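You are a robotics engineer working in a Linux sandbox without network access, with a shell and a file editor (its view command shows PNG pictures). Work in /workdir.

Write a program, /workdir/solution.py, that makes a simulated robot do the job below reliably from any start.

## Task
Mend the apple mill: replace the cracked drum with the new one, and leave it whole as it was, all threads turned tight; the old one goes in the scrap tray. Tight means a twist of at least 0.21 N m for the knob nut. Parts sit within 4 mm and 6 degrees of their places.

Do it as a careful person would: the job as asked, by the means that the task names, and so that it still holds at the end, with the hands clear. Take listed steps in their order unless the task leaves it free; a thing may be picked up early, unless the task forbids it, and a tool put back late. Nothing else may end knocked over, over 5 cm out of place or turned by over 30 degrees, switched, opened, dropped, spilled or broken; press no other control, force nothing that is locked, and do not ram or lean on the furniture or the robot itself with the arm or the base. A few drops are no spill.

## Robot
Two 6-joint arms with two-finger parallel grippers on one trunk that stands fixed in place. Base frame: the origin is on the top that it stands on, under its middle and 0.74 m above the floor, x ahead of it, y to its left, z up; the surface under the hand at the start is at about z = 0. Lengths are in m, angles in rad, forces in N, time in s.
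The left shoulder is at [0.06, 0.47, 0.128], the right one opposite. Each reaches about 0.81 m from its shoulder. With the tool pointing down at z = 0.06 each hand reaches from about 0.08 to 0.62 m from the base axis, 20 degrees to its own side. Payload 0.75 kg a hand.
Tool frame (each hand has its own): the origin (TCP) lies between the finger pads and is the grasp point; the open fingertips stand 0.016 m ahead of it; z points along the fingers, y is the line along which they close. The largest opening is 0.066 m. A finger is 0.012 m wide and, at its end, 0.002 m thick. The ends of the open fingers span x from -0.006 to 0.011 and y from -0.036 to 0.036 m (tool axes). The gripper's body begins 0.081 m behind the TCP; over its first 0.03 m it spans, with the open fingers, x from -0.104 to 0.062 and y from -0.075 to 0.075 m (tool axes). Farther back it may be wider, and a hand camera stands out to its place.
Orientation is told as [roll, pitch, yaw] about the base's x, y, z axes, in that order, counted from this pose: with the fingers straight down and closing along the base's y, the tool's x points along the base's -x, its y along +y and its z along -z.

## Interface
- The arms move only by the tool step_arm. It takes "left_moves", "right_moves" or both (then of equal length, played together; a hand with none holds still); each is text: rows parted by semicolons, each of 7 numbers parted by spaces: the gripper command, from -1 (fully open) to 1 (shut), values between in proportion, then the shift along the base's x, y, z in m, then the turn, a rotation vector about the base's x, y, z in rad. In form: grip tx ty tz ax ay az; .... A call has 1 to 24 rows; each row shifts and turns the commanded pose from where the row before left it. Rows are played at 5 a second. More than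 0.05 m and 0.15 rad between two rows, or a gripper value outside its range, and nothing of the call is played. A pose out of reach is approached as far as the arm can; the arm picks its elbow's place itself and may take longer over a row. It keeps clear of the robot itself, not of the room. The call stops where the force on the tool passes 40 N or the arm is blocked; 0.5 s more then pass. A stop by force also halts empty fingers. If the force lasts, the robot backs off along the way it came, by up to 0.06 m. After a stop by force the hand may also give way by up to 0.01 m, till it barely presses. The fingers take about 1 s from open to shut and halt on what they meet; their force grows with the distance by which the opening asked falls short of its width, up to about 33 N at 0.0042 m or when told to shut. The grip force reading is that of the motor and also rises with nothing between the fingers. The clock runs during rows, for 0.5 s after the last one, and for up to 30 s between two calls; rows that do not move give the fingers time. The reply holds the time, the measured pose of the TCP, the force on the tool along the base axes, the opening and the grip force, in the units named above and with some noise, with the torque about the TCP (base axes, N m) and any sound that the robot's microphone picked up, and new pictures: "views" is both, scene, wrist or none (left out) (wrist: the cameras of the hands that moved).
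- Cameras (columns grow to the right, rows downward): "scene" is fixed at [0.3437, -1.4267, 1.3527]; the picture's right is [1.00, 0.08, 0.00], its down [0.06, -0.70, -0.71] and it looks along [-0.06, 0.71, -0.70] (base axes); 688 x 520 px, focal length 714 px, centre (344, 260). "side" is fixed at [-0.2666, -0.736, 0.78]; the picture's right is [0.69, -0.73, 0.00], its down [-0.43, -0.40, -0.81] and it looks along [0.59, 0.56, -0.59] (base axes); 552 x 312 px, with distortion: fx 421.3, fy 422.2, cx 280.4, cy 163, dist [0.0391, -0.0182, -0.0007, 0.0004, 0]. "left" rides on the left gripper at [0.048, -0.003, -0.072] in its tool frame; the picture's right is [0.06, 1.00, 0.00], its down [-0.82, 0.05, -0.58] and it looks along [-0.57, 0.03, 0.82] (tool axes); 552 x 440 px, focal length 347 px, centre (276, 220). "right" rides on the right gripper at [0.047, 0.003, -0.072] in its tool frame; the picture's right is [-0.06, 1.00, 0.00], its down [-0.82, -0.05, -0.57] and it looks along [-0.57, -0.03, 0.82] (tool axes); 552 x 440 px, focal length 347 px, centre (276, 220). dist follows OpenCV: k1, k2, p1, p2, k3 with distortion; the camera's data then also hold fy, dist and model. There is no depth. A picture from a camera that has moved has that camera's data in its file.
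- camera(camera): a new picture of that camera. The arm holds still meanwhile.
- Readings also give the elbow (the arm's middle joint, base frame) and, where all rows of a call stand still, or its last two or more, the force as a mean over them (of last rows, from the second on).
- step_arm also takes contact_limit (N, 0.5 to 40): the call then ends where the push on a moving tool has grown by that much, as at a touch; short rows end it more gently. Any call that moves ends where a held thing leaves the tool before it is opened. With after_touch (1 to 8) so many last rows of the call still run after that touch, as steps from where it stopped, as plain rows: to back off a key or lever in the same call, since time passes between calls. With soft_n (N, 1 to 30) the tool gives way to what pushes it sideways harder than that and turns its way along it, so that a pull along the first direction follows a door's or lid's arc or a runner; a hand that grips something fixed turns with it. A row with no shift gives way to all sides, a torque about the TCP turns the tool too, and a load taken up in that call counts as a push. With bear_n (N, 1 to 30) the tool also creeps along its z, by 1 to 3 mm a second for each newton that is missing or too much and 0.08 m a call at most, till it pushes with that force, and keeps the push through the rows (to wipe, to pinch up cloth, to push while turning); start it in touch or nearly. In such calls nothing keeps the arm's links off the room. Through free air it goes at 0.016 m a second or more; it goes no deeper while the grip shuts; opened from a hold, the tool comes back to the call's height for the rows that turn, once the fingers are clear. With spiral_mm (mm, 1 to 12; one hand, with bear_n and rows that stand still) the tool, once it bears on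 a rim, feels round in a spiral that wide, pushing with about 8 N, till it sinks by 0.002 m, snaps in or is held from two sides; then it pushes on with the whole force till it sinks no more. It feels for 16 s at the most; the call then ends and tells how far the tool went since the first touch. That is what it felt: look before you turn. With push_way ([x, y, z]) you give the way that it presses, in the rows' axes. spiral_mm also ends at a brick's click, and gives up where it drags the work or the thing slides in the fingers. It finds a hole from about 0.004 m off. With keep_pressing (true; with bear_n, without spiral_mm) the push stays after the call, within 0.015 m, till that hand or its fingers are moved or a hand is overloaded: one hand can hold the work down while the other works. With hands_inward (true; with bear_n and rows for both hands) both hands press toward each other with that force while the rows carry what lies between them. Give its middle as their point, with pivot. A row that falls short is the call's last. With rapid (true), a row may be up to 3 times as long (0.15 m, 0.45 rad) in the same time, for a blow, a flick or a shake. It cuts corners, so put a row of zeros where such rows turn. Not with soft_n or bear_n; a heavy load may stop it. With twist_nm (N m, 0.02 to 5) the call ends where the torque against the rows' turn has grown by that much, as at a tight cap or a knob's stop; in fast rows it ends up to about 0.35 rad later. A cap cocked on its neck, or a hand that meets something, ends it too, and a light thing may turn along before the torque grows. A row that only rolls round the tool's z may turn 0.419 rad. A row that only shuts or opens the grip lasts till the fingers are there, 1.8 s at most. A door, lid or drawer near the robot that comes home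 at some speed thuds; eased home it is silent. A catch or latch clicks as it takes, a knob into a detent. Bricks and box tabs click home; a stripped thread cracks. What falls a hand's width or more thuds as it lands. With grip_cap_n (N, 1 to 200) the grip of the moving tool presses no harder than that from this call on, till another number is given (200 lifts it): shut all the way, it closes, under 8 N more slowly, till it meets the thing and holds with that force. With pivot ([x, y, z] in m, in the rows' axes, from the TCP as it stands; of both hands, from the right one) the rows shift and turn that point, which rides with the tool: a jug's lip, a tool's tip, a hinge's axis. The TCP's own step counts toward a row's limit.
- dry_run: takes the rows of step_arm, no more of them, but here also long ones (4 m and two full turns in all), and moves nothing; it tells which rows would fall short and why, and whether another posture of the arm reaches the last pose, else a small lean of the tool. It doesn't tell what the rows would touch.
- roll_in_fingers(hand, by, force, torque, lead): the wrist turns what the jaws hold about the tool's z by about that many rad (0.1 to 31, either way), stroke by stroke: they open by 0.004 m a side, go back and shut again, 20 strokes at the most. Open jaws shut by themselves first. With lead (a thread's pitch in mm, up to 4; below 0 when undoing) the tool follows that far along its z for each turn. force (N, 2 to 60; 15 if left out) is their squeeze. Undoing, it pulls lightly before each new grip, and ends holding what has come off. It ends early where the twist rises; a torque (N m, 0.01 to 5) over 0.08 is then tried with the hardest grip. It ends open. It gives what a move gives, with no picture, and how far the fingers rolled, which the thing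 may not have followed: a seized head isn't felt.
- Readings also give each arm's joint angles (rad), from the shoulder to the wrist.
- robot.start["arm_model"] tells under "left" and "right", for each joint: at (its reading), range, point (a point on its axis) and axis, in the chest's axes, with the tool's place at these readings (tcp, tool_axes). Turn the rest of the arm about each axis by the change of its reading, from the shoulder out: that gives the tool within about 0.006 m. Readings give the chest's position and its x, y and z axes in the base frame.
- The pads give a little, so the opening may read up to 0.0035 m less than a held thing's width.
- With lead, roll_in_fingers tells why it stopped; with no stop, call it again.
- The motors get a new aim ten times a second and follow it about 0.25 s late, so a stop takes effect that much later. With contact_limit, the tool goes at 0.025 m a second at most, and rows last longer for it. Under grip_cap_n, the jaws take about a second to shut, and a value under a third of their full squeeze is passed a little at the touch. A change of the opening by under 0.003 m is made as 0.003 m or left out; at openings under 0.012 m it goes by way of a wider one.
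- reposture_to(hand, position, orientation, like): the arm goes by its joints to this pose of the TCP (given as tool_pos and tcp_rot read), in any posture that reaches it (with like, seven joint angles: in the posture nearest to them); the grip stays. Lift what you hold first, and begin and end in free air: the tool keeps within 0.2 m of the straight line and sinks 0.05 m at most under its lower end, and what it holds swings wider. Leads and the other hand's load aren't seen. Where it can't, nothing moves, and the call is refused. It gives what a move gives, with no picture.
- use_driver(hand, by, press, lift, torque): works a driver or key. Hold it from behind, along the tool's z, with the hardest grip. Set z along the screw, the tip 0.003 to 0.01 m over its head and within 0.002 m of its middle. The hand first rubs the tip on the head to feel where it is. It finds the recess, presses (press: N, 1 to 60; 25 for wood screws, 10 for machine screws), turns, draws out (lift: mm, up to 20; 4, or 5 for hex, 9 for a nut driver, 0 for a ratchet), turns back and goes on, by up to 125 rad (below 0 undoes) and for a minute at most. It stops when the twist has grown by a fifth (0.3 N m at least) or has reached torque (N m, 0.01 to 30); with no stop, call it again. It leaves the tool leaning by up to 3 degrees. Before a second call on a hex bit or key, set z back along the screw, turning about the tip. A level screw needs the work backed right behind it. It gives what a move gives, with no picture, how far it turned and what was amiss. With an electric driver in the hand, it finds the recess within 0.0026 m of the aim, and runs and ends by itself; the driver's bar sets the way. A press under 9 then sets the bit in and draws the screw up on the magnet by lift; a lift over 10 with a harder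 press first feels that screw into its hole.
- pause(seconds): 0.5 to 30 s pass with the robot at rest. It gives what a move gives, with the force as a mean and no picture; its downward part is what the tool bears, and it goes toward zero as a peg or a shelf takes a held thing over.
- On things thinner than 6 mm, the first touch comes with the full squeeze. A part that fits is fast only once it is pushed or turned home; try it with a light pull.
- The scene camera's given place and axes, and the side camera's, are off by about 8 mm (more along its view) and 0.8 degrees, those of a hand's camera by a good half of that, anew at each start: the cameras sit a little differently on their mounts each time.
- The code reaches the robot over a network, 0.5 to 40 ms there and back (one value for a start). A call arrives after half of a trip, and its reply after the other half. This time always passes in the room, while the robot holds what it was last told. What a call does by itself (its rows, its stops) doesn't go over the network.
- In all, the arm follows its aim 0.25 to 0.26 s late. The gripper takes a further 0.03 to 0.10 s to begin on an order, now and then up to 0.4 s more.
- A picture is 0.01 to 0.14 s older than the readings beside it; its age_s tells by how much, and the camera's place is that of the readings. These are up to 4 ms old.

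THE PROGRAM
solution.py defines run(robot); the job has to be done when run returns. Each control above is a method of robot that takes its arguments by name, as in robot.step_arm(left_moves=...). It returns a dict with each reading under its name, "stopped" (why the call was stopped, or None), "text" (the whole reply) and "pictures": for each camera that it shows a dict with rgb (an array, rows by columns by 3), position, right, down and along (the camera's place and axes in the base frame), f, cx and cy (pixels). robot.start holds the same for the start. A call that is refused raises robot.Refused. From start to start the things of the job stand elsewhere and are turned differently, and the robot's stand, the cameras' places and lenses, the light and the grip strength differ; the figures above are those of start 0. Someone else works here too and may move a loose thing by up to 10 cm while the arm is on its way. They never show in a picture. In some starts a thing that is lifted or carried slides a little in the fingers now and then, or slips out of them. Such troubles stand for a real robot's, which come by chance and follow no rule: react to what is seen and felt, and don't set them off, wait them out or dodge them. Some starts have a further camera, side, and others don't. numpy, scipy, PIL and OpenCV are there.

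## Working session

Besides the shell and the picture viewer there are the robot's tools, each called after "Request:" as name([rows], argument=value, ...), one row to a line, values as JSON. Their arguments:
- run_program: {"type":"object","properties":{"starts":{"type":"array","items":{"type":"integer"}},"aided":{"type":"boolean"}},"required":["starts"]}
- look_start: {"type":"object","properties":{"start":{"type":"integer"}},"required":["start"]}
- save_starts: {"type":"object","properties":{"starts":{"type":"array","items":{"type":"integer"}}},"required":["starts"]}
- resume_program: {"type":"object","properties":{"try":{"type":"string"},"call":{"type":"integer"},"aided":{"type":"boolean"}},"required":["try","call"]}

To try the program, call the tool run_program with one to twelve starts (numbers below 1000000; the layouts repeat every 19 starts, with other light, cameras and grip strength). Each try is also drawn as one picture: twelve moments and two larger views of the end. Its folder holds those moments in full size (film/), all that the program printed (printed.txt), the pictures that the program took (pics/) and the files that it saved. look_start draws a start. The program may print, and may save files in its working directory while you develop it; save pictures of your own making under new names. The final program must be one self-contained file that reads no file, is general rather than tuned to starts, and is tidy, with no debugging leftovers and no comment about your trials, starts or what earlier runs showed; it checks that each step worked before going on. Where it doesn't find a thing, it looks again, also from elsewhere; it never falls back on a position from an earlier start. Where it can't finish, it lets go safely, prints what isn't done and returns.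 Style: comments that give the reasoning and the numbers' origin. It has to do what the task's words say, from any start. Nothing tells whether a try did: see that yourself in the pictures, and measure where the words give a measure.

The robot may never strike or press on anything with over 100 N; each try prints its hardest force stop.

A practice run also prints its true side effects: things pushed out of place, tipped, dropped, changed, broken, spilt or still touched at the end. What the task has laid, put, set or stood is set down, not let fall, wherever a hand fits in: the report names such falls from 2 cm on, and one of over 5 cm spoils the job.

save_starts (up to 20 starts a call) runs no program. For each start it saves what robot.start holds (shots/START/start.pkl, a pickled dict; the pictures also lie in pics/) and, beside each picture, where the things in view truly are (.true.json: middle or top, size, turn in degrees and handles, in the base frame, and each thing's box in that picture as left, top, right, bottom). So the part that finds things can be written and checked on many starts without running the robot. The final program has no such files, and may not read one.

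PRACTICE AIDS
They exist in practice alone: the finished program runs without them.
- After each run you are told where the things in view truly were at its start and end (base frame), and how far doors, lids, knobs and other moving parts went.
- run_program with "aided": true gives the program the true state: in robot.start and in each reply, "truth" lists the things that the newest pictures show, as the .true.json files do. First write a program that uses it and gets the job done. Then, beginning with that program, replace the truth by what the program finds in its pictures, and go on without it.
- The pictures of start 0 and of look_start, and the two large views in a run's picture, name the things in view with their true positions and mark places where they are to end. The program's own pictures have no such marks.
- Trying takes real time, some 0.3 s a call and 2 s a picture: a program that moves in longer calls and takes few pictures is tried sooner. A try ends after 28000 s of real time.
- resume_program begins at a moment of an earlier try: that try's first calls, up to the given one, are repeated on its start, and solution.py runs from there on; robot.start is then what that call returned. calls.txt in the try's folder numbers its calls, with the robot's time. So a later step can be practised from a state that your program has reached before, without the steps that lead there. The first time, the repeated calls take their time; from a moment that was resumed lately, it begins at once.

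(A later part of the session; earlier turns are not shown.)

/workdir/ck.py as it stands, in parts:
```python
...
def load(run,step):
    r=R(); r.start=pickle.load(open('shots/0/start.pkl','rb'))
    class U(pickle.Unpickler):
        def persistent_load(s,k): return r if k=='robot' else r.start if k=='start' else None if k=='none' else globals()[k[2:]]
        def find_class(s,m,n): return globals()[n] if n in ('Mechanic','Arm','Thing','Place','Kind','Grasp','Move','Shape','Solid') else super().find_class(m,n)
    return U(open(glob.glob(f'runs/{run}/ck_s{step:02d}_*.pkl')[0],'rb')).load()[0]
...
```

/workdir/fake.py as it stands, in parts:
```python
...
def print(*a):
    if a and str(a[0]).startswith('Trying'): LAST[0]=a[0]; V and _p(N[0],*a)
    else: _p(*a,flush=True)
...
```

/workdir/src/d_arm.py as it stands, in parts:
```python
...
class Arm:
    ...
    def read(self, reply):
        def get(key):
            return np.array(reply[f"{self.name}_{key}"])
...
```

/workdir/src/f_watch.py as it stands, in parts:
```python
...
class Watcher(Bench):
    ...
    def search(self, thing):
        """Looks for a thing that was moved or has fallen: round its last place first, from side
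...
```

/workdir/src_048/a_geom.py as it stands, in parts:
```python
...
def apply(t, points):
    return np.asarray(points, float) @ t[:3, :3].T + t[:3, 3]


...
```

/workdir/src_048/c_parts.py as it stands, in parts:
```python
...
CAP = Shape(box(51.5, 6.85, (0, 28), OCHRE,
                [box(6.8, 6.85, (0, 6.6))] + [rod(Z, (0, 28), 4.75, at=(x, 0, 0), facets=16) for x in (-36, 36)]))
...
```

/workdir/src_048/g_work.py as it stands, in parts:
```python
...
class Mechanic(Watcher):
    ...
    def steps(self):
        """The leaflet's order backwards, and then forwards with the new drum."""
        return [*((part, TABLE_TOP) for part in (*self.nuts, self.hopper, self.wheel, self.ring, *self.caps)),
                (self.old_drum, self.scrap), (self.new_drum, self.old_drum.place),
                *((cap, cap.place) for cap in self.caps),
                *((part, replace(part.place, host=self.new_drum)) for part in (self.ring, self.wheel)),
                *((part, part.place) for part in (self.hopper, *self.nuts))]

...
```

```bash
cd /workdir
cat src/d_arm.py | sed -n 20,330p
```

```text
# What those terms leave unexplained at the tool.
ARM_SCATTER = spread(0.7, 0.25)


class Trouble(Exception):
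    """A step that did not work."""


class Stopped(Trouble):
    """A move that the robot ended early."""


def slopes(function, x, step=1e-5):
    """The matrix that tells how a pose changes with the numbers it depends on."""
    here = function(x)
    return np.array([change_to(function(x + step * e), here) / step for e in np.eye(len(x))]).T


def finger_shadow(view, tool, opening):
    """The pixels that the hand's own fingers cover."""
    mask = np.zeros(view.blind.shape, np.uint8)
    for finger, border in zip(fingers(opening).solids, (-999, 999)):
        corners = view.project(apply(tool, finger.corners))[0]
        tip, inner_tip, outer, inner = corners[[2, 0, 6, 4]]
        # Behind the tapered part each finger has a square heel.
        heel = tip + 1.45 * (outer - tip)
        edge = [corners[1], tip, heel, heel + (border, 0), (heel[0] + border, 999), inner_tip + 4 * (inner - inner_tip), inner_tip]
        cv2.fillPoly(mask, [np.int32(np.round(edge))], 1)
    return cv2.dilate(mask, np.ones((7, 7), np.uint8)) > 0


class Arm:
    """One arm.  Its readings are off by degrees, so it learns its own errors from what
    its camera sees, and is always told where the tool is truly to go."""

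    def __init__(self, robot, name):
        self.robot, self.name = robot, name
        self.side = 1 if name == "left" else -1
        self.shoulder = (np.array(robot.start["arm_model"][name]["point"][1]) + robot.start["chest position"]) * 1000
        self.grip, self.held = -1.0, None
        self.read(robot.start)
        self.aim, self.bias = self.q, np.zeros(6)
        view = View(robot.start["pictures"][name])
        self.first_mount, self.tint = inv(self.forward(self.q)) @ view.camera, view.table_tint()
        self.mount_mark, self.finger_edges = None, 0
        self.begin(SAME)

    def begin(self, base):
        """Forgets what it has learnt, and takes the robot to stand at about this pose."""
        self.first_base, self.local, self.marks = base, SAME, []
        self.errors, self.errors_cov = np.zeros(18), np.diag(ARM_DOUBT ** 2)

    # -- kinematics

    def forward(self, q):
        """The tool's pose in the robot's own reckoning."""
        about_z = -self.side * Z
        upper = turn(about_z * q[0]) @ turn(Y * q[1])
        fore = upper @ turn(Y * q[2])
        hand = fore @ turn(about_z * q[3]) @ turn(Y * q[4]) @ turn(about_z * q[5])
        return pose(self.shoulder + upper @ (ELBOW_OFFSET, 0, UPPER_ARM) + fore[:, 2] * FOREARM + hand[:, 2] * WRIST, hand)

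    def links(self, q):
        """The places of the elbow and the wrist, and the joints' axes."""
        about_z = -self.side * Z
        upper = turn(about_z * q[0]) @ turn(Y * q[1])
        fore = upper @ turn(Y * q[2])
        bent = fore @ turn(about_z * q[3]) @ turn(Y * q[4])
        elbow = self.shoulder + upper @ (ELBOW_OFFSET, 0, UPPER_ARM)
        return elbow, elbow + fore[:, 2] * FOREARM, np.array([about_z, upper[:, 1], upper[:, 1], fore @ about_z, bent[:, 1], bent[:, 2]])

    def inverse(self, tool):
        """Elbow-up joint angles for a pose; past full reach the arm is just stretched."""
        wrist = tool[:3, 3] - WRIST * tool[:3, 2] - self.shoulder
        upper, span = np.hypot(UPPER_ARM, ELBOW_OFFSET), np.linalg.norm(wrist)
        bend = np.arccos(np.clip((span ** 2 - upper ** 2 - FOREARM ** 2) / (2 * upper * FOREARM), -1, 1))
        kink, heading = np.arctan2(ELBOW_OFFSET, UPPER_ARM), np.arctan2(wrist[1], wrist[0])
        lift = np.arccos(wrist[2] / span) - np.arctan2(FOREARM * np.sin(bend), upper + FOREARM * np.cos(bend)) - kink
        hand = (turn(Z * heading) @ turn(Y * (lift + bend + kink))).T @ tool[:3, :3]
        roll = -self.side * np.arctan2(hand[2, 1], -hand[2, 0])
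        return np.array([-self.side * heading, lift, bend + kink, -self.side * np.arctan2(hand[1, 2], hand[0, 2]),
                         np.arccos(np.clip(hand[2, 2], -1, 1)), roll])

    @property
    def base(self):
        return self.local @ nudged(self.first_base, self.errors[:6])

    @property
    def mount(self):
        return nudged(self.first_mount, self.errors[12:])

    @property
    def tool(self):
        return self.tool_at(self.q)

    def tool_at(self, q):
        return self.base @ self.forward(q + self.errors[6:12])

    def joints_for(self, tool):
        return wrapped(self.inverse(inv(self.base) @ tool) - self.errors[6:12])

    @staticmethod
    def allowed(q):
        return bool(((q > JOINT_LIMITS[:, 0]) & (q < JOINT_LIMITS[:, 1])).all())

    def effort(self, tool):
        """How awkward a pose is: nothing with the elbow well bent, the tool upright and the
        wrist far from its stops; infinite out of reach."""
        if tool[2, 2] > -0.3:
            return np.inf
        q = self.joints_for(tool)
        if not self.allowed(q) or not LEAST_BEND < q[2] < MOST_BEND or abs(q[5]) > 2.9:
            return np.inf
        awkward = ((1.2 - q[2]) / 0.35, (q[2] - 2.3) / 0.3, np.arccos(min(-tool[2, 2], 1)) / (25 * DEG),
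                   (abs(q[3]) - 1.4) / 0.3, (0.6 - q[4]) / 0.12, (abs(q[5]) - 2.4) / 0.4)
        return float((np.maximum(awkward, 0) ** 2).sum())

    def within_reach(self, tool):
        """The pose, leaning outward or inward as far as it takes to reach it.  It leans about what the
        hand holds, so that this stays where it was meant to be."""
        pivot = (tool @ self.held.pose if self.held else tool)[:3, 3]
        across = unit(np.cross(pivot - apply(self.base, self.shoulder), Z))
        for lean in sorted(range(-20, 50), key=abs):
            leaning = pivoted(tool, pivot, across * lean * DEG)
            q = self.joints_for(leaning)
            if q[2] > LEAST_BEND + 0.08 and JOINT_LIMITS[4, 0] + 0.05 < q[4] < JOINT_LIMITS[4, 1] - 0.05:
                break
        return leaning

    # -- learning its errors

    def camera_for(self, q, errors):
        return nudged(self.first_base, errors[:6]) @ self.forward(q + errors[6:12]) @ nudged(self.first_mount, errors[12:])

    def place_camera(self, view):
        """Gives one of its views the camera's pose, and the doubt about it, as known by now."""
        tool = self.tool_at(view.joints)
        by_errors = slopes(lambda errors: self.camera_for(view.joints, errors), self.errors)
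        view.camera = tool @ self.mount
        view.doubt = by_errors @ self.errors_cov @ by_errors.T + carried(ARM_SCATTER, tool, view.camera)

    def look(self):
        self.play([self.aim], views="wrist")
        view = View(self.reply["pictures"][self.name], self.tint)
        view.joints = self.q
        self.place_camera(view)
        view.blind = finger_shadow(view, self.tool, self.opening)
        return view

    def seat_camera(self):
        """The fingers show in every picture, which tells how the camera sits on the hand.  Its given place may
        be 20 mm off along its view, and from so wrong a depth only one finger comes to fit.  So the fit
        begins at several depths, and the one that has matched the most edge in any picture holds."""
        view = View(self.reply["pictures"][self.name], self.tint)
        view.camera, view.doubt = self.first_mount, spread(4, 0.4)
        for depth in range(-24, 25, 8):
            seen = locate(view, fingers(self.opening), pose(depth * self.first_mount[:3, 2]), view.doubt_at(SAME))
            if seen.count > self.finger_edges:
                self.finger_edges, (cov, found) = seen.count, seen.alone()
                cov = carried(cov + spread(0.2, 0.4), SAME, self.first_mount)
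                self.mount_mark = inv(found) @ self.first_mount, np.linalg.inv(np.linalg.cholesky(cov))
        self.fit()

    def learn(self, view, seen):
        """Takes in a sighting of the mill, which truly stands at the origin."""
        seen_cov, found = seen.alone()
        scatter = carried(ARM_SCATTER, self.tool_at(view.joints), SAME)
        # Sightings from one posture err alike, so a new one takes the place of its nearest.
        gaps = [np.linalg.norm(q - view.joints) for q, _, _ in self.marks]
        if gaps and (min(gaps) < 0.04 or len(gaps) >= 30):
            del self.marks[np.argmin(gaps)]
        self.marks.append((view.joints, inv(view.camera) @ found, np.linalg.inv(np.linalg.cholesky(seen_cov + scatter))))
        self.fit()
        # The rest of the misfit belongs to this posture, and holds for moves near it.
        rest = change_to(SAME, self.camera_for(view.joints, self.errors) @ self.marks[-1][1])
        self.local = nudged(SAME, scatter @ np.linalg.solve(seen_cov + scatter, rest))
        self.place_camera(view)

    def fit(self):
        def misfits(errors):
            rows = [errors / ARM_DOUBT]
            if self.mount_mark:
                rows.append(self.mount_mark[1] @ change_to(nudged(self.first_mount, errors[12:]), self.mount_mark[0]))
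            for q, mill, scale in self.marks:
                row = scale @ change_to(self.camera_for(q, errors) @ mill, SAME)
                # A sighting that is far out counts less.
                rows.append(row / (1 + row @ row / 25) ** 0.25)
            return np.concatenate(rows)

        result = least_squares(misfits, self.errors, x_scale=ARM_DOUBT, max_nfev=12 if len(self.marks) < 6 else 3)
        self.errors, self.errors_cov = result.x, np.linalg.inv(result.jac.T @ result.jac)

    # -- moving

    def read(self, reply):
        def get(key):
            return np.array(reply[f"{self.name}_{key}"])
        # The tool's pose is read more finely than the joints are, so it refines them.
        told = pose(get("tool_pos") * 1000, Rotation.from_euler("xyz", get("tcp_rot")).as_matrix() @ DOWN)
        q = np.delete(get("joint angles"), 2)
        fine = np.repeat([1 / 0.05, 1 / 0.0005], 3)
        rows = slopes(self.forward, q) * fine[:, None]
        self.q = q + np.linalg.solve(rows.T @ rows + np.eye(6) / 0.001 ** 2, rows.T @ (fine * change_to(told, self.forward(q))))
        self.opening, self.squeeze = float(get("opening")) * 1000, float(get("finger_force"))
        self.force, self.torque, self.reply = get("ft_force"), get("wrist_torque"), reply

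    def call(self, method, **arguments):
        try:
            reply = getattr(self.robot, method)(**arguments)
        except self.robot.Refused as refusal:
            raise Trouble(f"{method} was refused: {refusal}") from None
        self.read(reply)
        return reply

    def anchor(self):
        """Rows count from the commanded pose, which is not told at the start; this sets it."""
        self.aim, self.bias = self.q + self.friction(self.q)[0] - self.bias, np.zeros(6)
        aim = self.forward(self.aim)
        self.call("reposture_to", hand=self.name, position=list(aim[:3, 3] / 1000),
                  orientation=list(Rotation.from_matrix(aim[:3, :3] @ DOWN).as_euler("xyz")),
                  like=list(np.insert(self.q, 2, 0)))

    def play(self, aims, **options):
        """Sends a row for each set of joint aims."""
        for first in range(0, len(aims), 24):
            rows = []
            for aim in aims[first:first + 24]:
                change = change_to(self.forward(aim), self.forward(self.aim))
                rows.append(" ".join(f"{v:.7f}" for v in (self.grip, *change[:3] / 1000, *change[3:])))
                self.aim = aim
            reply = self.call("step_arm", **{f"{self.name}_moves": "; ".join(rows)}, **options)
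            stopped = reply["stopped"] or ("out of reach" if "out of reach" in reply["text"] else None)
            if stopped:
                # A stop moves the commanded pose to the measured one, from which the arm would sag.
                self.anchor()
            if self.has_dropped():
                raise Trouble(f"the {self.held.name} has slipped out of the fingers")
            if stopped:
                raise Stopped(f"the {self.name} arm stopped: {stopped}")

    def has_dropped(self):
        return self.held and self.opening < 0.5 * self.held.grasp.width

    def friction(self, q):
        """The middle and the half width of the band in which each joint's aim may lead it
        without moving it."""
        elbow, wrist, axes = self.links(q)
        hand = wrist + 110 * axes[5]
        arms = [0 * X, (elbow + hand) / 2 - self.shoulder, hand - elbow, hand - wrist, hand - wrist, 0 * X]
        lever_arm = (np.cross(arms, -Z) * axes).sum(1) / 1000
        return self.bias - SAG * lever_arm, DRAG + DRAG_BY_LOAD * abs(lever_arm)

    def follow(self, path, speed, free=True, **options):
        """Runs through joint angles at `speed` mm a row, each joint's aim leading it by
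        what friction takes, so that the tool keeps to the path."""
        if self.allowed(self.q) and not self.allowed(path[-1]):
            raise Trouble(f"the {self.name} arm does not reach so far")
        path = np.array([self.q, *path])
        tools = [self.forward(q) for q in path]
        steps = [change_to(b, a) for a, b in zip(tools, tools[1:])]
        travel = np.cumsum([0] + [max(np.linalg.norm(s[:3]), 230 * np.linalg.norm(s[3:]), 1e-6) for s in steps])
        # Fast moves begin and end gently.
        rows = int(np.ceil(travel[-1] / speed)) + (3 if speed > 8 else 0)
        pace = np.minimum(np.minimum(np.arange(rows) + 1, rows - np.arange(rows)), 3 if speed > 8 else 1)
        marks = np.cumsum(pace) / pace.sum() * travel[-1]
        middle, band = self.friction(self.q)
        at, side, aims = self.q, np.clip((self.aim - middle - self.q) / band, -1, 1), []
        driven = np.zeros(6, bool)
        for q in np.array([np.interp(marks, travel, joint) for joint in path.T]).T:
            # The band is known to about 2 mrad, so it is not crossed for less than that.
            moves = (abs(q - at) > 0.0015) | ((q - at) * side > 0) & (abs(side) > 0.6)
            side, at, driven = np.where(moves, np.sign(q - at), side), np.where(moves, q, at), driven | moves
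            middle, band = self.friction(q)
            aims.append(at + middle + side * band)
        self.play(aims, **options)
        if free:
            # The true command wanders off the one sent by some tenths of a mm a call.
            self.bias = self.bias + np.where(driven, 0.7, 0.3) * np.clip(at - self.q, -0.015, 0.015)

    def line(self, goal, start=None):
        """Joint angles along the straight way between two poses; the wrist rolls evenly."""
        start = self.tool if start is None else start
        change = np.r_[goal[:3, 3] - start[:3, 3], swing(start[:3, 2], goal[:3, 2])]
        rolls = self.joints_for(start)[5], self.joints_for(goal)[5]
        steps = max(np.linalg.norm(change[:3]) / 6, np.linalg.norm(change[3:]) / 0.05, abs(rolls[1] - rolls[0]) / 0.1)
        return [np.r_[self.joints_for(nudged(start, change * share))[:5], np.interp(share, (0, 1), rolls)]
                for share in np.linspace(0, 1, 2 + int(steps))[1:]]

    def slide(self, goal, speed=6.0, free=True):
        self.follow(self.line(goal), speed, free)

    def settle(self, goal, way, within, point=(0, 0, 16), tries=5):
        """Brings a point of the tool to within so many mm of the line that runs through its goal
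        along `way`.  A joint at rest sticks and then jumps, so each try backs off 4 mm
        and comes in moving."""
        for attempt in range(tries):
            miss = change_to(goal @ pose(point), self.tool @ pose(point))
            along = miss[:3] @ way
            near = np.linalg.norm(miss[:3] - along * way) < within and abs(along) < 1.5 and np.linalg.norm(miss[3:]) < 0.8 * DEG
            if near or attempt > 1 and along > 3:
                return
            self.follow([self.joints_for(shifted(goal, -4 * way)), self.joints_for(goal)], 2)

    def open_to(self, opening, **options):
        self.grip = float(np.clip(1 - 2 * opening / WIDEST, -1, 1))
        self.play([self.aim], **options)
```

```bash
cd /workdir; grep -n "^58[3-7]\b\|^ *58[3-7]" runs/055_start85/calls.txt | cut -c1-900 | head; sed -n 1,5p runs/055_start85/calls.txt | cut -c1-200; grep -n "def route" -A62 src/e_bench.py
```

```text
583:583 1054.9 s step_arm
584:584 1055.6 s step_arm
585:585 1059.6 s step_arm
586:586 1061.7 s step_arm
587:587 1062.5 s reposture_to
1 18.4 s reposture_to
2 19.1 s reposture_to
3 20.6 s step_arm
4 24.5 s step_arm
5 25.3 s reposture_to
321:    def route(self, arm, goal):
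322-        """The lowest clear way up, across and down, as three lists of joint angles; None if there is none."""
323-        points, start = self.obstacles([arm.held]), arm.tool
324-
325-        def room(tool):
326-            return self.clearance(points, arm, tool, arm.opening, arm.held)
327-
328-        # A fast move keeps 20 mm off everything, but its ends may lie in narrow places.
329-        ends = [(end, min(room(end), 5) - 2) for end in (start, goal)]
330-
331-        def clear(path):
332-            for q in path[::-2]:
333-                tool = arm.tool_at(q)
334-                needed = min(least + 0.2 * np.linalg.norm(change_to(tool, end) * (1, 1, 0, 0, 0, 80)) for end, least in ends)
335-                if not arm.allowed(q) or room(tool) < min(needed, 20):
336-                    return False
337-            return True
338-
339-        def raised(end, height):
340-            if height < end[2, 3] + 1:
341-                return end
342-            q, roll = arm.joints_for(arm.within_reach(shifted(end, (height - end[2, 3]) * Z))), arm.joints_for(end)[5]
343-            # The hand keeps its heading on the way only as long as the wrist keeps off its stop.
344-            return arm.tool_at(np.r_[q[:5], np.clip(roll + wrapped(q[5] - roll), -2.95, 2.95)])
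345-
346-        far = np.linalg.norm((goal - start)[:2, 3]) > 60
347-        lowest = max(end[2, 3] + far * max(CROSSING - lowest_point(arm, end), 0) for end in (start, goal))
348-        # The way round the mast draws the arm in, or swings it to one side.
349-        detours = [np.zeros(6), np.array([0, -0.4, 0.4, 0, 0, 0]), *np.outer((0.3, -0.3, 0.6, -0.6), np.eye(6)[0])]
350-        for detour, height in itertools.product(detours, np.arange(lowest, max(lowest + 1, 400), 20)):
351-            up, over = raised(start, height), raised(goal, height)
352-            first, last = arm.joints_for(up), arm.joints_for(over)
353-            shares = np.linspace(0, 1, 3 + int(np.linalg.norm((last - first) * (50, 50, 30, 20, 20, 10)) + 100 * abs(detour).max()))
354-            across = [first + share * (last - first) + detour * np.sqrt(2 * min(share, 1 - share)) for share in shares]
355-            down = arm.line(goal, over)
356-            if clear(across) and clear(down):
357-                return arm.line(up), across, down
358-        return None
359-
360-    def travel(self, arm, goal):
361-        """Takes a hand to a pose some way off, after the other one has made room."""
362-        for other in self.arms:
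363-            if other is not arm:
364-                self.rest(other)
365-        self.go(arm, goal)
366-
367-    def go(self, arm, goal):
368-        legs = self.route(arm, goal)
369-        if not legs:
370-            if arm.held:
371-                # The next plan then takes the part to some other spot on the table, for a new grip.
372-                arm.held.lost = True
373-                self.shun(arm.held, goal @ arm.held.pose)
374-            raise Trouble(f"the {arm.name} arm has no clear way")
375-        for leg, speed in zip(legs, (10, 18, 12) if arm.held else (16, 27, 16)):
376-            if abs(np.array(leg) - arm.q).max() > 0.01:
377-                arm.follow(leg, speed)
378-        arm.local = SAME
379-        arm.anchor()
380-
381-    def aside(self, arm):
382-        """Out on an arm's own side, higher than anything on the table."""
383-        return self.trunk.pose @ above((300, arm.side * 500, 330))
```

```bash
cd /workdir; sed -n 1,320p src/e_bench.py
```

```text
# ------------------------------------------------------------------ the bench, and planning on it

HOVER = 50.0    # how far back from a grasp the hand waits to look
# Someone may move a loose thing unseen, so the hands cross the table above the tallest part on it:
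# the wheel on its rim.
CROSSING = 120.0
RAKE = 60.0     # how far a part is dragged to get it out of a narrow place
PATIENCE = 60   # troubles after which the job is given up; a search that fails takes minutes and counts for many


@dataclass(eq=False)
class Thing:
    name: str
    kind: Kind
    pose: np.ndarray = None     # in the mill's frame, or while it is held in the tool's; None till found
    place: "Place" = None       # what it sits in; None on the bare table
    places: list = field(default_factory=list)  # that it has been in or on its way to
    holder: Arm = None
    grasp: Grasp = None
    gripped: np.ndarray = None  # its pose in the tool's frame when it was taken, or last slid
    spot: np.ndarray = None     # on the table, where it was last to be set down
    tried: list = field(default_factory=list)   # the grasps that have gone wrong since it last arrived somewhere
    sure: bool = True           # has a close look told which way round it is?
    lost: bool = False
    faint: bool = False         # was it missed by a look although it was there?
    tight: bool = False

    @property
    def where(self):
        return self.pose if self.holder is None else self.holder.tool @ self.pose

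    def place_at(self, where):
        return next((place for place in reversed(self.places) if place.holds(where)), None)


@dataclass(eq=False)
class Place:
    host: Thing                 # None for the bare table
    poses: list                 # that a part may take there, in the host's frame
    length: float = 0.0         # of the way from the part's first touch to such a pose
    way: tuple = (0, 0, -1)     # along which it goes in, in the host's frame
    tip: tuple = None           # the part's point that has to meet a hole or a stud, if any has to
    push: float = 2.0           # how far past the pose it is pushed to be sure that it is home
    turning: bool = True        # has the part to turn as the host turns?
    lean: float = 35.0          # how far the tool may lean there, in degrees
    play: float = 4.0           # how far beside its way a part is still in it
    costs: list = None          # of the poses, where some are better than others

    @property
    def slid(self):
        """How far the host has slid along the way in.  The drum has play along its axle, and
        what goes on the axle is to end where it was in the mill, wherever the drum is."""
        host = self.host
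        return (host.pose - host.place.seat)[:3, 3] @ self.way if host and host.place and not host.holder else 0.0

    @property
    def depth(self):
        return self.length - self.slid

    @property
    def origin(self):
        return SAME if self.host is None else self.host.pose @ pose(np.multiply(self.way, -self.slid))

    @property
    def inward(self):
        return self.origin[:3, :3] @ self.way

    @property
    def seat(self):
        return self.origin @ self.poses[0]

    def holds(self, where):
        """Is a part with this pose in the place, or on its way into it?"""
        off = np.array([(self.origin @ local - where)[:3, 3] for local in self.poses])
        along = off @ self.inward
        return bool(((along > -6) & (along < self.depth) & (np.linalg.norm(np.cross(off, self.inward), axis=1) < self.play)).any())

    def ends(self, tool):
        """The tool's poses with the part home, and where it first touches."""
        return tool, shifted(tool, -self.depth * self.inward)

    def effort(self, arm, tool):
        return max(map(arm.effort, self.ends(tool))) if -tool[2, 2] > np.cos(self.lean * DEG) else np.inf


TABLE_TOP = Place(None, [], lean=72)


@dataclass
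class Move:
    place: Place
    arm: Arm
    grasp: Grasp
    local: np.ndarray   # the part's pose in the place
    twin: np.ndarray    # the turn, of those that change nothing, with which it goes there


class Blocked(Trouble):
    """A part that no hand can get at, and the other one that is in the way, if one is."""

    def __init__(self, thing, by=None):
        super().__init__(f"the {by.name} is in the way to the {thing.name}" if by else f"no hand gets at the {thing.name}")
        self.by = by


def joined(things):
    """One shape made of several things that stand fast together."""
    return Shape(*(solid.moved(thing.pose) for thing in things for solid in thing.kind.shape.solids))


def looking(target, distance, heading, slant, aside=0):
    """The tool's pose from which its camera sees a point, `slant` degrees off straight down, in
    the upper half of the picture, which the fingers leave free, and `aside` degrees off its middle."""
    view = pose(target) @ turned(Z, heading) @ turned(Y, -slant) @ pose(distance * Z)
    return view @ turned(X, aside) @ turned(Y, 20) @ pose(rotation=DOWN) @ pose((-47.6, 0, 71.7))


def hand_corners(opening):
    return np.vstack([solid.corners for solid in hand_solids(round(opening))])


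def lowest_point(arm, tool):
    """The height of the hand or of its load, whichever is lower."""
    load = apply(arm.held.pose, arm.held.kind.shape.corners) if arm.held else np.zeros((0, 3))
    return apply(tool, np.vstack([hand_corners(arm.opening), load]))[:, 2].min()


class Bench:
    """What is known of the things on the table, and how the arms get about among them."""

    def __init__(self, robot):
        self.robot, self.patience = robot, PATIENCE
        self.arms = [Arm(robot, name) for name in ("left", "right")]
        self.trunk = Thing("robot", Kind(ROBOT), SAME)
        self.frame = Thing("mill", Kind(FRAME), SAME)
        self.tray = Thing("scrap tray", Kind(TRAY))
        self.leaflet = Thing("leaflet", Kind(LEAFLET))
        self.stand = Thing("drum stand", Kind(STAND))
        self.block = Thing("slotted block", Kind(BLOCK))
        self.new_drum = Thing("new drum", NEW_DRUM_KIND)

        def fitted(name, kind, host, where, length, **details):
            place = Place(host, [where], length, **details)
            return Thing(name, kind, place.seat, place, [place])

        # The lengths are from where a stud's top, the axle's end or a wall's edge is first met.
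        self.old_drum = fitted("cracked drum", OLD_DRUM_KIND, self.frame, pose(AXLE_Z * Z), 25)
        self.caps = [fitted("bearing cap", CAP_KIND, self.frame, side @ pose((0, STUDS[0][1], AXLE_Z)), STUD_TOP - AXLE_Z,
                            tip=(36, 0, 0)) for side in turns(Z, 180)]
        self.ring = fitted("spacer ring", RING_KIND, self.old_drum, pose(-72.6 * Y), 36,
                           way=Y, tip=(0, 5.85, 0), push=0.5, turning=False)
        self.wheel = fitted("handwheel", WHEEL_KIND, self.old_drum, pose(-91.2 * Y), 21.5, way=Y, tip=(0, 9.8, 0), push=0.5)
        self.hopper = fitted("hopper", HOPPER_KIND, self.frame, pose(118 * Z), STUD_TOP - 118, tip=(0, 0, 0))
        self.nuts = [fitted("knob nut", NUT_KIND, self.frame, pose(stud + 126 * Z), STUD_TOP - 126, tip=(0, 0, 0), lean=5)
                     for stud in STUDS]
        self.parts = [self.old_drum, *self.caps, self.ring, self.wheel, self.hopper, *self.nuts]
        self.loose = [self.tray, self.leaflet, self.stand, self.block, self.new_drum]
        self.scrap = Place(self.tray, [pose(27.5 * Z) @ side @ pose(17 * Y) @ roll for side in turns(Z, 180) for roll in DRUM_FACES[:4]],
                           21, play=32)
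        self.shunned = np.zeros((0, 3))     # spots on the table that did not look bare, or have proved bad

    def bodies(self, but=()):
        return [(thing.kind.shape, thing.where) for thing in (self.trunk, self.frame, *self.parts, *self.loose)
                if thing.pose is not None and thing not in but]

    def in_mill(self, thing):
        return thing is self.frame or bool(thing and thing.place and self.in_mill(thing.place.host))

    # -- room

    def obstacles(self, but=()):
        return np.vstack([apply(where, shape.skin[0]) for shape, where in self.bodies(but)])

    @staticmethod
    def clearance(points, arm, tool, opening, load=None):
        """About how near the hand, its load and the forearm come to the points and to the table."""
        groups = [(hand_solids(round(opening)), hand_corners(opening), tool)]
        if load:
            groups.append((load.kind.shape.solids, load.kind.shape.corners, tool @ load.pose))
        least = 40.0
        for solids, corners, where in groups:
            local = apply(inv(where), points)
            local = local[((local > corners.min(0) - 30) & (local < corners.max(0) + 30)).all(1)]
            least = min(least, apply(where, corners)[:, 2].min(), *(solid.outside(local).min(initial=40) for solid in solids))
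        # The forearm with its motors is about 90 mm thick.
        elbow, wrist = apply(arm.base, arm.links(arm.joints_for(tool) + arm.errors[6:12])[:2])
        high = points[points[:, 2] > min(elbow[2], wrist[2]) - 85] - elbow
        along = np.clip(high @ (wrist - elbow) / FOREARM ** 2, 0, 1)
        return min(least, np.linalg.norm(high - np.outer(along, wrist - elbow), axis=1).min(initial=85) - 45)

    def shun(self, thing, where):
        thing.spot, self.shunned = None, np.vstack([self.shunned, apply(where, thing.kind.shape.skin[0])])

    def free_table(self, thing, rest):
        """A few spots with room round them, near the mill, and for each arm within easy reach."""
        # The wheel needs the space before it to come off and go on.
        points = np.vstack([self.obstacles([thing]), WHEEL.skin[0] + (0, -130, AXLE_Z), self.shunned])
        spots = apply(self.trunk.pose, np.mgrid[40:521:15, -450:451:15, 0:1].reshape(3, -1).T)

        def cells(at):
            return tuple(np.moveaxis(np.clip(at[..., :2] / 4 + 250.5, 0, 499).astype(int), -1, 0))

        bare = np.ones((500, 500), np.uint8)
        bare[cells(points[points[:, 2] < 330])] = 0
        distance = 4 * cv2.distanceTransform(bare, cv2.DIST_L2, 5)
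        ways = [yaw @ rest for yaw in turns(Z, 45)]
        room = np.array([distance[cells(spots[:, None] + apply(way, thing.kind.shape.skin[0][::9]))].min(1) for way in ways]).T
        # The open fingers need 45 mm beside a thing; more makes every grasp possible.
        cost = np.where(room < 25, np.inf, (np.maximum(75 - room, 0) / 15) ** 2) + (spots ** 2).sum(1, keepdims=True) / 200 ** 2
        chosen = set()
        for arm in self.arms:
            span = np.linalg.norm((spots - apply(arm.base, arm.shoulder))[:, :2], axis=1)
            left = cost.min(1) + np.isinf(cost).mean(1) * 2 + (np.maximum(abs(span - 370) - 110, 0) / 30) ** 2
            for _ in range(5):
                best = left.argmin()
                chosen.update((best, way) for way in np.flatnonzero(np.isfinite(cost[best])))
                left[np.linalg.norm(spots - spots[best], axis=1) < 80] = np.inf
        return replace(TABLE_TOP, poses=[pose(spots[k]) @ ways[way] for k, way in chosen], costs=[cost[k] for k in chosen])

    # -- choosing how to take a thing and where to put it

    def choose(self, thing, place, points, onward=(), gap=0.5):
        """The move into a place that has the least effort and the most room among the points, `gap` at least, and
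        after which a move to one of the `onward` places is open, if any are named; None if no arm can do it."""
        origin, host = thing.place or TABLE_TOP, place.origin
        source = thing.where if thing.holder or thing.place else thing.kind.levelled(thing.pose)

        def crowding(arm, grasp, where, at):
            tool = where @ grasp.tool
            room = min(self.clearance(points, arm, arm.within_reach(tool @ pose(-HOVER * Z)), WIDEST),
                       *(self.clearance(points, arm, end, grasp.opening) for end in at.ends(tool)))
            # A part sits in the hand up to 2 mm off the plan, which is not to make that plan fail.
            return np.inf if room < (gap - 2 if thing.holder else gap) else (max(14 - room, 0) / 4) ** 2

        @cache
        def crowding_at_source(arm, grasp):
            return 0 if thing.holder else crowding(arm, grasp, source, origin)

        @cache
        def leads_on(i):
            there = replace(thing, pose=host @ place.poses[i], place=None, holder=None, tried=[])
            return not onward or any(self.choose(there, better, points) for better in onward)

        if thing.holder:
            holds = [(0, thing.holder, replace(thing.grasp, tool=inv(thing.pose)))]
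        else:
            holds = [(origin.effort(arm, source @ grasp.tool) + grasp.cost + 3 * thing.tried.count(grasp), arm, grasp)
                     for arm in self.arms for grasp in thing.kind.grasps if thing.tried.count(grasp) < 2]
        moves = []
        for cost, arm, grasp in (hold for hold in holds if np.isfinite(hold[0])):
            roll, twins = arm.joints_for(source @ grasp.tool)[5], thing.kind.twins
            if place.host is None and place.poses:
                # The table's poses face every way, so the twin with the most upright tool is enough.
                twins = [min(twins, key=lambda twin: round((place.poses[0] @ twin @ grasp.tool)[2, 2], 2))]
            for (i, local), twin in itertools.product(enumerate(place.poses), twins):
                tool = host @ local @ twin @ grasp.tool
                total = cost + place.effort(arm, tool) + (0 if place.costs is None else place.costs[i])
                if np.isfinite(total):
                    moves.append((total + 0.15 * abs(arm.joints_for(tool)[5] - roll), i, Move(place, arm, grasp, local, twin)))
        # Room takes long to work out, so that is done only for moves that may still be the best.
        least, best = np.inf, None
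        for total, i, move in sorted(moves, key=lambda item: item[0]):
            if total < least and (total := total + crowding_at_source(move.arm, move.grasp)) < least:
                total += crowding(move.arm, move.grasp, host @ move.local @ move.twin, place)
                if total < least and leads_on(i):
                    least, best = total, move
        return best

    def plan(self, thing, place):
        """The next move toward a place: straight there if it can be; else to the table for a new grip, as
        nearly upright as can be, and best so that a better move can follow.  A part that
        cannot be made out in the fingers needs a new grip in any case."""
        points = self.obstacles([thing])
        targets = [place] if place.host and not thing.lost else []
        targets += [self.free_table(thing, rest) for rest in thing.kind.rests]
        for foresight, (k, target) in itertools.product((True, False), enumerate(targets)):
            if move := self.choose(thing, target, points, targets[:k] if foresight else ()):
                return move
        for other in (*self.parts, self.new_drum):
            if not (other is thing or other.place or thing.holder):
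                points = self.obstacles([thing, other])
                if any(self.choose(thing, target, points) for target in targets):
                    self.shun(other, other.pose)
                    raise Blocked(thing, other)
        # Last, the soft arm may brush a neighbour, with a few newtons.
        for target in targets:
            if move := self.choose(thing, target, self.obstacles([thing]), gap=-2.5):
                return move
        if thing.holder or thing.tried:
            thing.sure, thing.tried = bool(thing.holder), []
            raise Trouble(f"no arm can take the {thing.name} where it is to go")
        raise Blocked(thing)

    def raking(self, thing):
        """The arm, the pose of its shut fingers and the way with which a part is best dragged out of a narrow
        place.  The fingertips go behind it, or else press on its top."""
        points, skin = self.obstacles([thing]), apply(thing.pose, thing.kind.shape.skin[0])
        chart, both, options = cKDTree(points[:, :2]), np.vstack([points, skin]), []
        ways = sorted((heading[:3, 0] for heading in turns(Z, 30)),
                      key=lambda way: -sum(chart.query((skin + share * RAKE * way)[:, :2])[0].min() for share in (0.3, 0.6, 1)))
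        for rank, way in enumerate(ways[:4]):
            beside = abs(np.cross(skin - skin.mean(0), way)[:, 2])
            back, *tops = (skin[(skin @ toward - 0.3 * beside).argmax()] for toward in (Z / 4 - way, Z - way / 20, Z + way / 20))
            for tip, press in ((back - 6 * way - 6 * Z, 0), *((top - 3 * Z, 8) for top in tops)):
                for arm, heading, lean in itertools.product(self.arms, range(0, 360, 45), range(-50, 51, 25)):
                    tool = above(tip, heading) @ turned(Y, lean) @ pose((-3.6, 0, -15.8))
                    end, hover = shifted(tool, RAKE * way), tool @ pose(-HOVER * Z)
                    if np.isfinite(cost := max(map(arm.effort, (tool, end, hover)))):
                        room = min(self.clearance(both, arm, shifted(tool, press * Z), 0), self.clearance(points, arm, end, 0),
                                   self.clearance(both, arm, hover, WIDEST))
                        if room > 0:
                            options.append((cost + rank + press + max(4 - room, 0), arm, tool, way))
        if not options:
            raise Trouble(f"no fingertip gets at the {thing.name}")
        return min(options, key=lambda option: option[0])[1:]

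    # -- getting there
```

```bash
cd /workdir; cat > c2.py <<'EOF'
import glob,re,sys
# statistics of the new drum's set-down and of the caps' insertion in all harness logs
for f in sorted(glob.glob('runs/0[3-9]*/log.txt')):
    if int(f[5:8])<37: continue
    L=open(f).read().split('\n'); steps={}
    cur=None
    for l in L:
        m=re.match(r'(\d+) STEP (\d+)',l)
        if m: cur=int(m.group(2)); steps.setdefault(cur,[])
        if cur is not None: steps[cur].append(l)
    if 8 not in steps or 9 not in steps: continue
    pm=[re.search(r'miss \[(.*?)\]',l).group(1).split()[:3] for l in steps[8] if 'push miss' in l]
    went=[l for l in steps[8] if 'went' in l][-1]
    y=re.search(r'\[(.*?)\]',went).group(1).split()[:2]
    cnt=lambda k:sum('push miss' in l for l in steps.get(k,[]))
    tr=lambda k:sum('Trying' in l for l in steps.get(k,[]))
    print(f[5:16],'last miss',pm[-1],'n',len(pm),'look at',y,'| pushes cap1 %d/%d cap2 %d/%d ring %d/%d wheel %d/%d hop %d/%d'%(cnt(9),tr(9),cnt(10),tr(10),cnt(11),tr(11),cnt(12),tr(12),cnt(13),tr(13)))
EOF
python3 c2.py | head -70
```

```text
037_start0/ last miss ['0.4', '1.1', '4.1'] n 4 look at ['-2.0', '-7.6'] | pushes cap1 7/0 cap2 7/0 ring 5/0 wheel 4/0 hop 4/0
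037_start1/ last miss ['-0.3', '-1.1', '3.8'] n 4 look at ['1.8', '1.2'] | pushes cap1 7/0 cap2 7/0 ring 11/0 wheel 4/0 hop 4/0
037_start13 last miss ['-0.1', '-0.6', '3.8'] n 4 look at ['1.5', '1.1'] | pushes cap1 7/0 cap2 7/0 ring 6/0 wheel 4/0 hop 4/0
037_start15 last miss ['0.7', '-0.8', '4.2'] n 4 look at ['-1.9', '-4.5'] | pushes cap1 19/0 cap2 7/0 ring 6/0 wheel 4/0 hop 7/0
037_start16 last miss ['-0.1', '0.0', '3.9'] n 4 look at ['-1.5', '-9.1'] | pushes cap1 7/0 cap2 9/0 ring 6/0 wheel 4/0 hop 4/0
037_start17 last miss ['0.4', '1.7', '4.0'] n 4 look at ['-1.5', '-8.9'] | pushes cap1 7/0 cap2 7/0 ring 5/0 wheel 4/0 hop 6/0
037_start18 last miss ['-0.4', '-0.7', '3.6'] n 4 look at ['1.5', '0.8'] | pushes cap1 9/0 cap2 7/0 ring 6/0 wheel 4/0 hop 4/1
037_start8/ last miss ['-0.0', '-0.7', '3.9'] n 4 look at ['-1.9', '-3.6'] | pushes cap1 11/0 cap2 7/0 ring 6/0 wheel 4/0 hop 4/0
037_start9/ last miss ['0.6', '-0.7', '4.2'] n 8 look at ['1.5', '0.7'] | pushes cap1 44/1 cap2 0/0 ring 0/0 wheel 0/0 hop 0/0
038_start20 last miss ['-0.0', '-0.4', '4.1'] n 4 look at ['1.6', '1.2'] | pushes cap1 8/1 cap2 7/0 ring 0/0 wheel 4/0 hop 4/0
038_start21 last miss ['0.6', '-0.1', '4.2'] n 4 look at ['1.6', '0.4'] | pushes cap1 13/0 cap2 7/0 ring 5/0 wheel 5/1 hop 5/0
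038_start22 last miss ['-0.1', '-0.4', '4.0'] n 4 look at ['-2.0', '-5.2'] | pushes cap1 7/0 cap2 9/0 ring 7/1 wheel 4/0 hop 5/1
038_start23 last miss ['-0.9', '0.7', '5.7'] n 3 look at ['-1.7', '-1.4'] | pushes cap1 7/0 cap2 12/0 ring 5/0 wheel 14/1 hop 4/0
038_start24 last miss ['-0.1', '-0.7', '3.8'] n 5 look at ['-4.8', '-7.0'] | pushes cap1 7/0 cap2 7/0 ring 6/0 wheel 4/0 hop 4/0
038_start25 last miss ['0.6', '-0.6', '4.1'] n 4 look at ['-4.4', '-6.6'] | pushes cap1 48/1 cap2 8/1 ring 23/7 wheel 60/7 hop 12/0
038_start26 last miss ['0.1', '0.7', '3.7'] n 4 look at ['1.7', '-6.5'] | pushes cap1 2/12 cap2 7/0 ring 5/0 wheel 4/0 hop 4/0
038_start27 last miss ['0.3', '-1.5', '4.0'] n 4 look at ['-2.0', '-4.4'] | pushes cap1 8/1 cap2 13/0 ring 0/12 wheel 13/1 hop 5/0
038_start28 last miss ['0.0', '-0.1', '3.0'] n 4 look at ['-1.7', '-5.5'] | pushes cap1 14/0 cap2 7/0 ring 5/0 wheel 4/0 hop 8/0
038_start29 last miss ['0.1', '-0.1', '3.6'] n 4 look at ['1.7', '-1.7'] | pushes cap1 7/0 cap2 11/0 ring 6/0 wheel 5/0 hop 4/0
039_start30 last miss ['0.4', '-1.0', '4.5'] n 4 look at ['-88.9', '-1.1'] | pushes cap1 7/0 cap2 7/0 ring 6/0 wheel 4/0 hop 6/0
039_start31 last miss ['0.6', '0.5', '3.6'] n 4 look at ['-55.8', '1.0'] | pushes cap1 7/0 cap2 10/0 ring 5/0 wheel 4/0 hop 5/0
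039_start32 last miss ['0.2', '-1.6', '3.7'] n 4 look at ['-56.0', '-2.0'] | pushes cap1 20/1 cap2 14/0 ring 6/0 wheel 4/0 hop 25/0
039_start33 last miss ['-0.1', '-0.7', '3.9'] n 4 look at ['-56.0', '-0.7'] | pushes cap1 11/0 cap2 18/1 ring 0/0 wheel 4/0 hop 5/1
039_start34 last miss ['0.2', '-1.6', '3.7'] n 4 look at ['-55.9', '-2.4'] | pushes cap1 17/1 cap2 21/0 ring 6/0 wheel 4/0 hop 4/0
039_start35 last miss ['0.0', '-1.1', '3.9'] n 4 look at ['-56.0', '-0.4'] | pushes cap1 0/0 cap2 7/0 ring 6/0 wheel 9/1 hop 9/0
039_start36 last miss ['0.7', '1.6', '3.7'] n 4 look at ['-55.4', '1.5'] | pushes cap1 12/0 cap2 15/1 ring 14/1 wheel 4/0 hop 4/0
039_start37 last miss ['0.2', '-0.9', '4.4'] n 4 look at ['-55.9', '-1.1'] | pushes cap1 7/0 cap2 16/1 ring 6/0 wheel 4/0 hop 4/0
039_start38 last miss ['0.2', '1.8', '3.6'] n 4 look at ['-55.9', '2.3'] | pushes cap1 19/0 cap2 7/0 ring 5/0 wheel 5/11 hop 7/1
039_start39 last miss ['-0.1', '3.2', '-2.4'] n 1 look at ['88.4', '561.3'] | pushes cap1 13/0 cap2 7/0 ring 11/1 wheel 58/0 hop 6/0
043_start50 last miss ['-0.3', '1.4', '3.7'] n 4 look at ['-56.0', '1.5'] | pushes cap1 17/1 cap2 10/0 ring 5/0 wheel 15/1 hop 4/6
043_start51 last miss ['0.3', '-2.0', '4.1'] n 5 look at ['-55.9', '-2.4'] | pushes cap1 9/0 cap2 21/0 ring 7/1 wheel 5/1 hop 10/1
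043_start52 last miss ['0.5', '-0.4', '3.8'] n 4 look at ['-55.5', '-0.1'] | pushes cap1 7/0 cap2 11/0 ring 6/0 wheel 4/0 hop 4/0
043_start53 last miss ['0.1', '-0.7', '4.1'] n 4 look at ['47.6', '561.1'] | pushes cap1 14/1 cap2 7/0 ring 14/2 wheel 5/8 hop 0/0
043_start54 last miss ['0.2', '-0.3', '4.0'] n 4 look at ['-56.0', '0.1'] | pushes cap1 11/1 cap2 12/0 ring 7/1 wheel 14/1 hop 4/1
043_start56 last miss ['-0.4', '-1.0', '4.1'] n 4 look at ['-55.2', '-1.0'] | pushes cap1 10/0 cap2 7/0 ring 6/0 wheel 4/0 hop 4/0
043_start57 last miss ['0.4', '1.3', '3.8'] n 5 look at ['-55.5', '1.6'] | pushes cap1 14/0 cap2 14/0 ring 5/0 wheel 16/0 hop 5/1
043_start58 last miss ['0.1', '-1.3', '4.4'] n 4 look at ['-55.2', '-1.3'] | pushes cap1 12/0 cap2 7/0 ring 6/0 wheel 100/6 hop 9/2
043_start59 last miss ['0.7', '-0.6', '4.1'] n 5 look at ['-55.9', '-0.7'] | pushes cap1 10/0 cap2 16/1 ring 0/0 wheel 11/0 hop 5/1
049_start69 last miss ['0.8', '0.5', '3.3'] n 4 look at ['-55.4', '-0.1'] | pushes cap1 8/1 cap2 7/0 ring 6/0 wheel 4/0 hop 6/0
049_start74 last miss ['-0.2', '1.1', '4.2'] n 4 look at ['-56.2', '1.1'] | pushes cap1 51/1 cap2 7/0 ring 5/0 wheel 4/0 hop 4/0
055_start72 last miss ['0.4', '-1.1', '4.2'] n 4 look at ['-62.5', '106.8'] | pushes cap1 7/0 cap2 7/0 ring 6/0 wheel 4/0 hop 4/0
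055_start73 last miss ['0.2', '-1.0', '3.5'] n 4 look at ['-56.0', '-0.9'] | pushes cap1 7/0 cap2 8/1 ring 6/0 wheel 4/0 hop 4/0
055_start74 last miss ['0.5', '2.8', '4.3'] n 4 look at ['-55.9', '3.2'] | pushes cap1 173/6 cap2 0/0 ring 0/0 wheel 0/0 hop 0/0
055_start78 last miss ['0.2', '-0.6', '4.1'] n 4 look at ['-55.3', '-0.7'] | pushes cap1 17/0 cap2 8/0 ring 6/0 wheel 4/0 hop 6/0
055_start80 last miss ['0.4', '0.5', '3.8'] n 4 look at ['-55.8', '0.2'] | pushes cap1 10/0 cap2 12/0 ring 9/0 wheel 7/0 hop 4/0
055_start81 last miss ['-0.4', '0.0', '4.0'] n 4 look at ['55.7', '-0.3'] | pushes cap1 7/0 cap2 11/0 ring 6/0 wheel 4/0 hop 4/0
055_start82 last miss ['0.2', '-0.6', '3.6'] n 4 look at ['-55.9', '-0.8'] | pushes cap1 7/0 cap2 15/0 ring 6/0 wheel 16/1 hop 8/0
055_start83 last miss ['0.7', '-0.5', '4.2'] n 4 look at ['-55.3', '-1.1'] | pushes cap1 7/0 cap2 7/0 ring 6/0 wheel 4/0 hop 4/0
055_start84 last miss ['0.6', '1.6', '3.4'] n 4 look at ['-55.3', '1.5'] | pushes cap1 13/0 cap2 7/0 ring 5/0 wheel 4/0 hop 5/0
055_start85 last miss ['0.3', '-1.3', '3.9'] n 9 look at ['-55.9', '-1.2'] | pushes cap1 75/2 cap2 9/0 ring 6/0 wheel 4/0 hop 6/0
```

```bash
cd /workdir; cat > c3.py <<'EOF'
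import sys,glob,pickle,re
from lib import *
# for every cap insertion: true level and estimated level at each look
for run in sorted(glob.glob('runs/0*')):
    if not any(k in run for k in sys.argv[1:]): continue
    try: L=open(run+'/log.txt').read().split('\n')
    except: continue
    st={int(m.group(2)):int(m.group(1)) for l in L if (m:=re.match(r'(\d+) STEP (\d+)',l))}
    for k in (9,10):
        if k not in st: continue
        out=[];ex=[]
        for f in sorted(glob.glob(f'{run}/view_*.pkl')):
            n=int(f.split('view_')[1][:4])
            if not st[k]<n<=st.get(k+1,9999): continue
            d=pickle.load(open(f,'rb')); fits=[x for x in d['fits'] if x['shape']=='CAP']
            if not fits or not d['truth']: continue
            p=fits[-1]['pose']; ts=[t for t in d['truth'] if t['name']=='bearing cap']
            c=apply(p,CAP.middle)
            if np.hypot(c[0],abs(c[1])-58)>8 or c[2]>160 or not ts: continue
            t=min(ts,key=lambda t:np.linalg.norm(np.array(t['centre'])*1000-d['m']-c)); tc=np.array(t['centre'])*1000-d['m']
            out.append('%d%s'%(tc[2]-104,'' if abs(c[2]-tc[2])<1.5 else '(%+.0f)'%(c[2]-tc[2]))); ex.append(c-tc)
        if out: print(run[5:],k,'err',np.round(np.mean(ex,0),1),' '.join(out)[:210])
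EOF
python3 c3.py 049_ 055_ 043_ | head -70
```

```text
043_start50 9 err [-0.3 -0.1  0.4] 53 42 36 24 14 5 0 0
043_start50 10 err [-1.1  0.4  0.5] 53(+2) 42 36 36 30 20 11 1 0 0
043_start51 9 err [ 0.2 -0.1  1.3] 51 53 43(+2) 35 33 29 21 10 0 0
043_start51 10 err [0.2 0.3 0.4] 53 54 42 35 25 22 22 22 22 22 22 22 15 4 0 0
043_start52 9 err [0.3 0.1 0.2] 43 36 26 14 6 0 0
043_start52 10 err [-0.1 -0.1 -0.3] 52 44 36 36 37(-2) 31 20 11 0 0
043_start53 9 err [0.5 0.1 1.7] 54 42 32(+2) 25(+2) 15 6(+2) 0(+2) 0(+2) 0(+2) 0(+2) 0
043_start53 10 err [0.5 0.2 1. ] 52(+2) 52 42 34(+2) 24(+2) 16 6 0 0
043_start54 9 err [0.9 0.1 0.7] 54 53 44 37 36 28(+2) 23 13 4 0(+2) 0
043_start54 10 err [0.7 0.3 0.2] 54 54 47 40 37 37 32 24 12 3 0(+2) 0
043_start56 9 err [ 0.7 -0.1  1.1] 53 46 36 36 31 22 15 3 0 0
043_start56 10 err [-0.2  0.3  0.7] 53 52 54 43 36 26 17 8 0 0
043_start57 9 err [ 0.8 -0.2  0.2] 54 50 54 44 36 36 36 36 30 22 12 4 0 0
043_start57 10 err [-0.5  0.3 -0. ] 53 43 37 36 37 36 30 20 12 3 0 0
043_start58 9 err [-0.7 -0.3  1.4] 50 55 45 36 36(+2) 35 27(+2) 17(+2) 10(+2) 3 0(+2) 0
043_start58 10 err [-0.3  0.3  0.2] 53 44 36 27 18 8 0 0
043_start59 9 err [ 0.8 -0.1  1.2] 53 52 41 36(+2) 36 30(+2) 21 13 4 0 0
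043_start59 10 err [0.4 0.3 0.5] 54 54 45 36 26 17 9 0(+2) 0
049_start69 9 err [-0.1  0.1  0.4] 53 43 34 26 16 7 0 0
049_start69 10 err [-0.5  0.4  0.3] 54 53 54 44 35 26 18 8 0 0
049_start74 9 err [ 1.2 -0.   2.1] 53 53 50 54 46 34 23(+3) 11(+3) 5(+3) 0(+3) 0(+3) 0(+3) 0(+3) 0(+3) 0(+3) 0(+3) 0(+3) 0(+3) 0(+3) 0(+3) 0(+3) 0(+3) 0(+3) 0(+3) 0(+2) 0(+3) 51 54 54 42 36 25 17 5 0 0
049_start74 10 err [0.  0.2 0.2] 56 54 55 46 36 27 19 8 0 0
055_start72 9 err [0.9 0.  0.3] 55 46 34 25 14 7 0 0
055_start72 10 err [-1.   0.1  0.6] 51 53 52 43 36 25 17 6 0 0
055_start73 9 err [-0.7 -0.1  1. ] 54 43 37 26 16 7 0 0
055_start73 10 err [-0.4 -0.   0.6] 55 55 45 36 27 18 9 0 0
055_start74 9 err [1.1 0.1 0.4] 52 54 44 36 35 36 29 22(+2) 22(+2) 22(+2) 22(+2) 22 22(+2) 22(+2) 22(+2) 22(+2) 22(+2) 22(+2) 22(+2) 22(+2) 22(+2) 22(+2) 22(+2) 22(+2) 54 51 39 35 22 22 22 22 22 22 22 22 22 22 22 22 22 22 22 22 22 22 22 55 56
055_start78 9 err [ 1.4 -0.3  1.8] 53 42 34 24 15(+2) 6 0(+3) 0(+3) 0(+3) 0(+3) 0(+4) 0(+2) 0
055_start78 10 err [-0.   0.5 -0.6] 54 55 55 50 55 54 46 37 27 19(-2) 9 0 0
055_start80 9 err [ 0.7 -0.1  0.7] 52 53 43 36 36 31 20 13 5 0 0
055_start80 10 err [-0.   0.6  0.3] 56 52 54 44 36 36 36 28 21 13 4 0 0
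055_start81 9 err [0.8 0.1 0.3] 52 45 36 27 17 10 0 0
055_start81 10 err [ 0.5  0.1 -0. ] 55 55 54 44 36 36 36 31 22 12 0 0
055_start82 9 err [-0.3 -0.4  0.2] 53 43 36 27 18 7 0 0
055_start82 10 err [-0.4 -0.   0.3] 53(+2) 54(+2) 53 44 37 36 36 36 36 31 21 11 0 0
055_start83 9 err [-0.1 -0.2  1.3] 55 44 34 24(+2) 15(+2) 7(+2) 0(+2) 0
055_start83 10 err [ 0.   0.4 -0. ] 54 53 54 45 37 27 19 10 1 0
055_start84 9 err [ 1.1 -0.1  0.6] 51 53 43 36 36 36 34(+2) 30 21 8 0 0
055_start84 10 err [-0.5  0.1  0.4] 52 42 34 25 17 6 0 0
055_start85 9 err [ 0.9 -0.2  1.9] 52 50 55 55 54 50 52 46 36 36 31 21 12(+2) 2(+3) 1(+3) 0(+4) 0(+3) 0(+4) 0(+4) 0(+4) 0(+4) 0(+4) 0(+4) 0(+4) 0(+3) 0(+4) 0(+3) 0(+4) 0(+4) 55 45 38 36 36 36 36 36 36 36 35(+2) 35 36 30 21 10(+2) 4(+2) 2 0(+2) 0
055_start85 10 err [-0.7  0.2  0.3] 51 42 36 36 32 20 12 0 0
```

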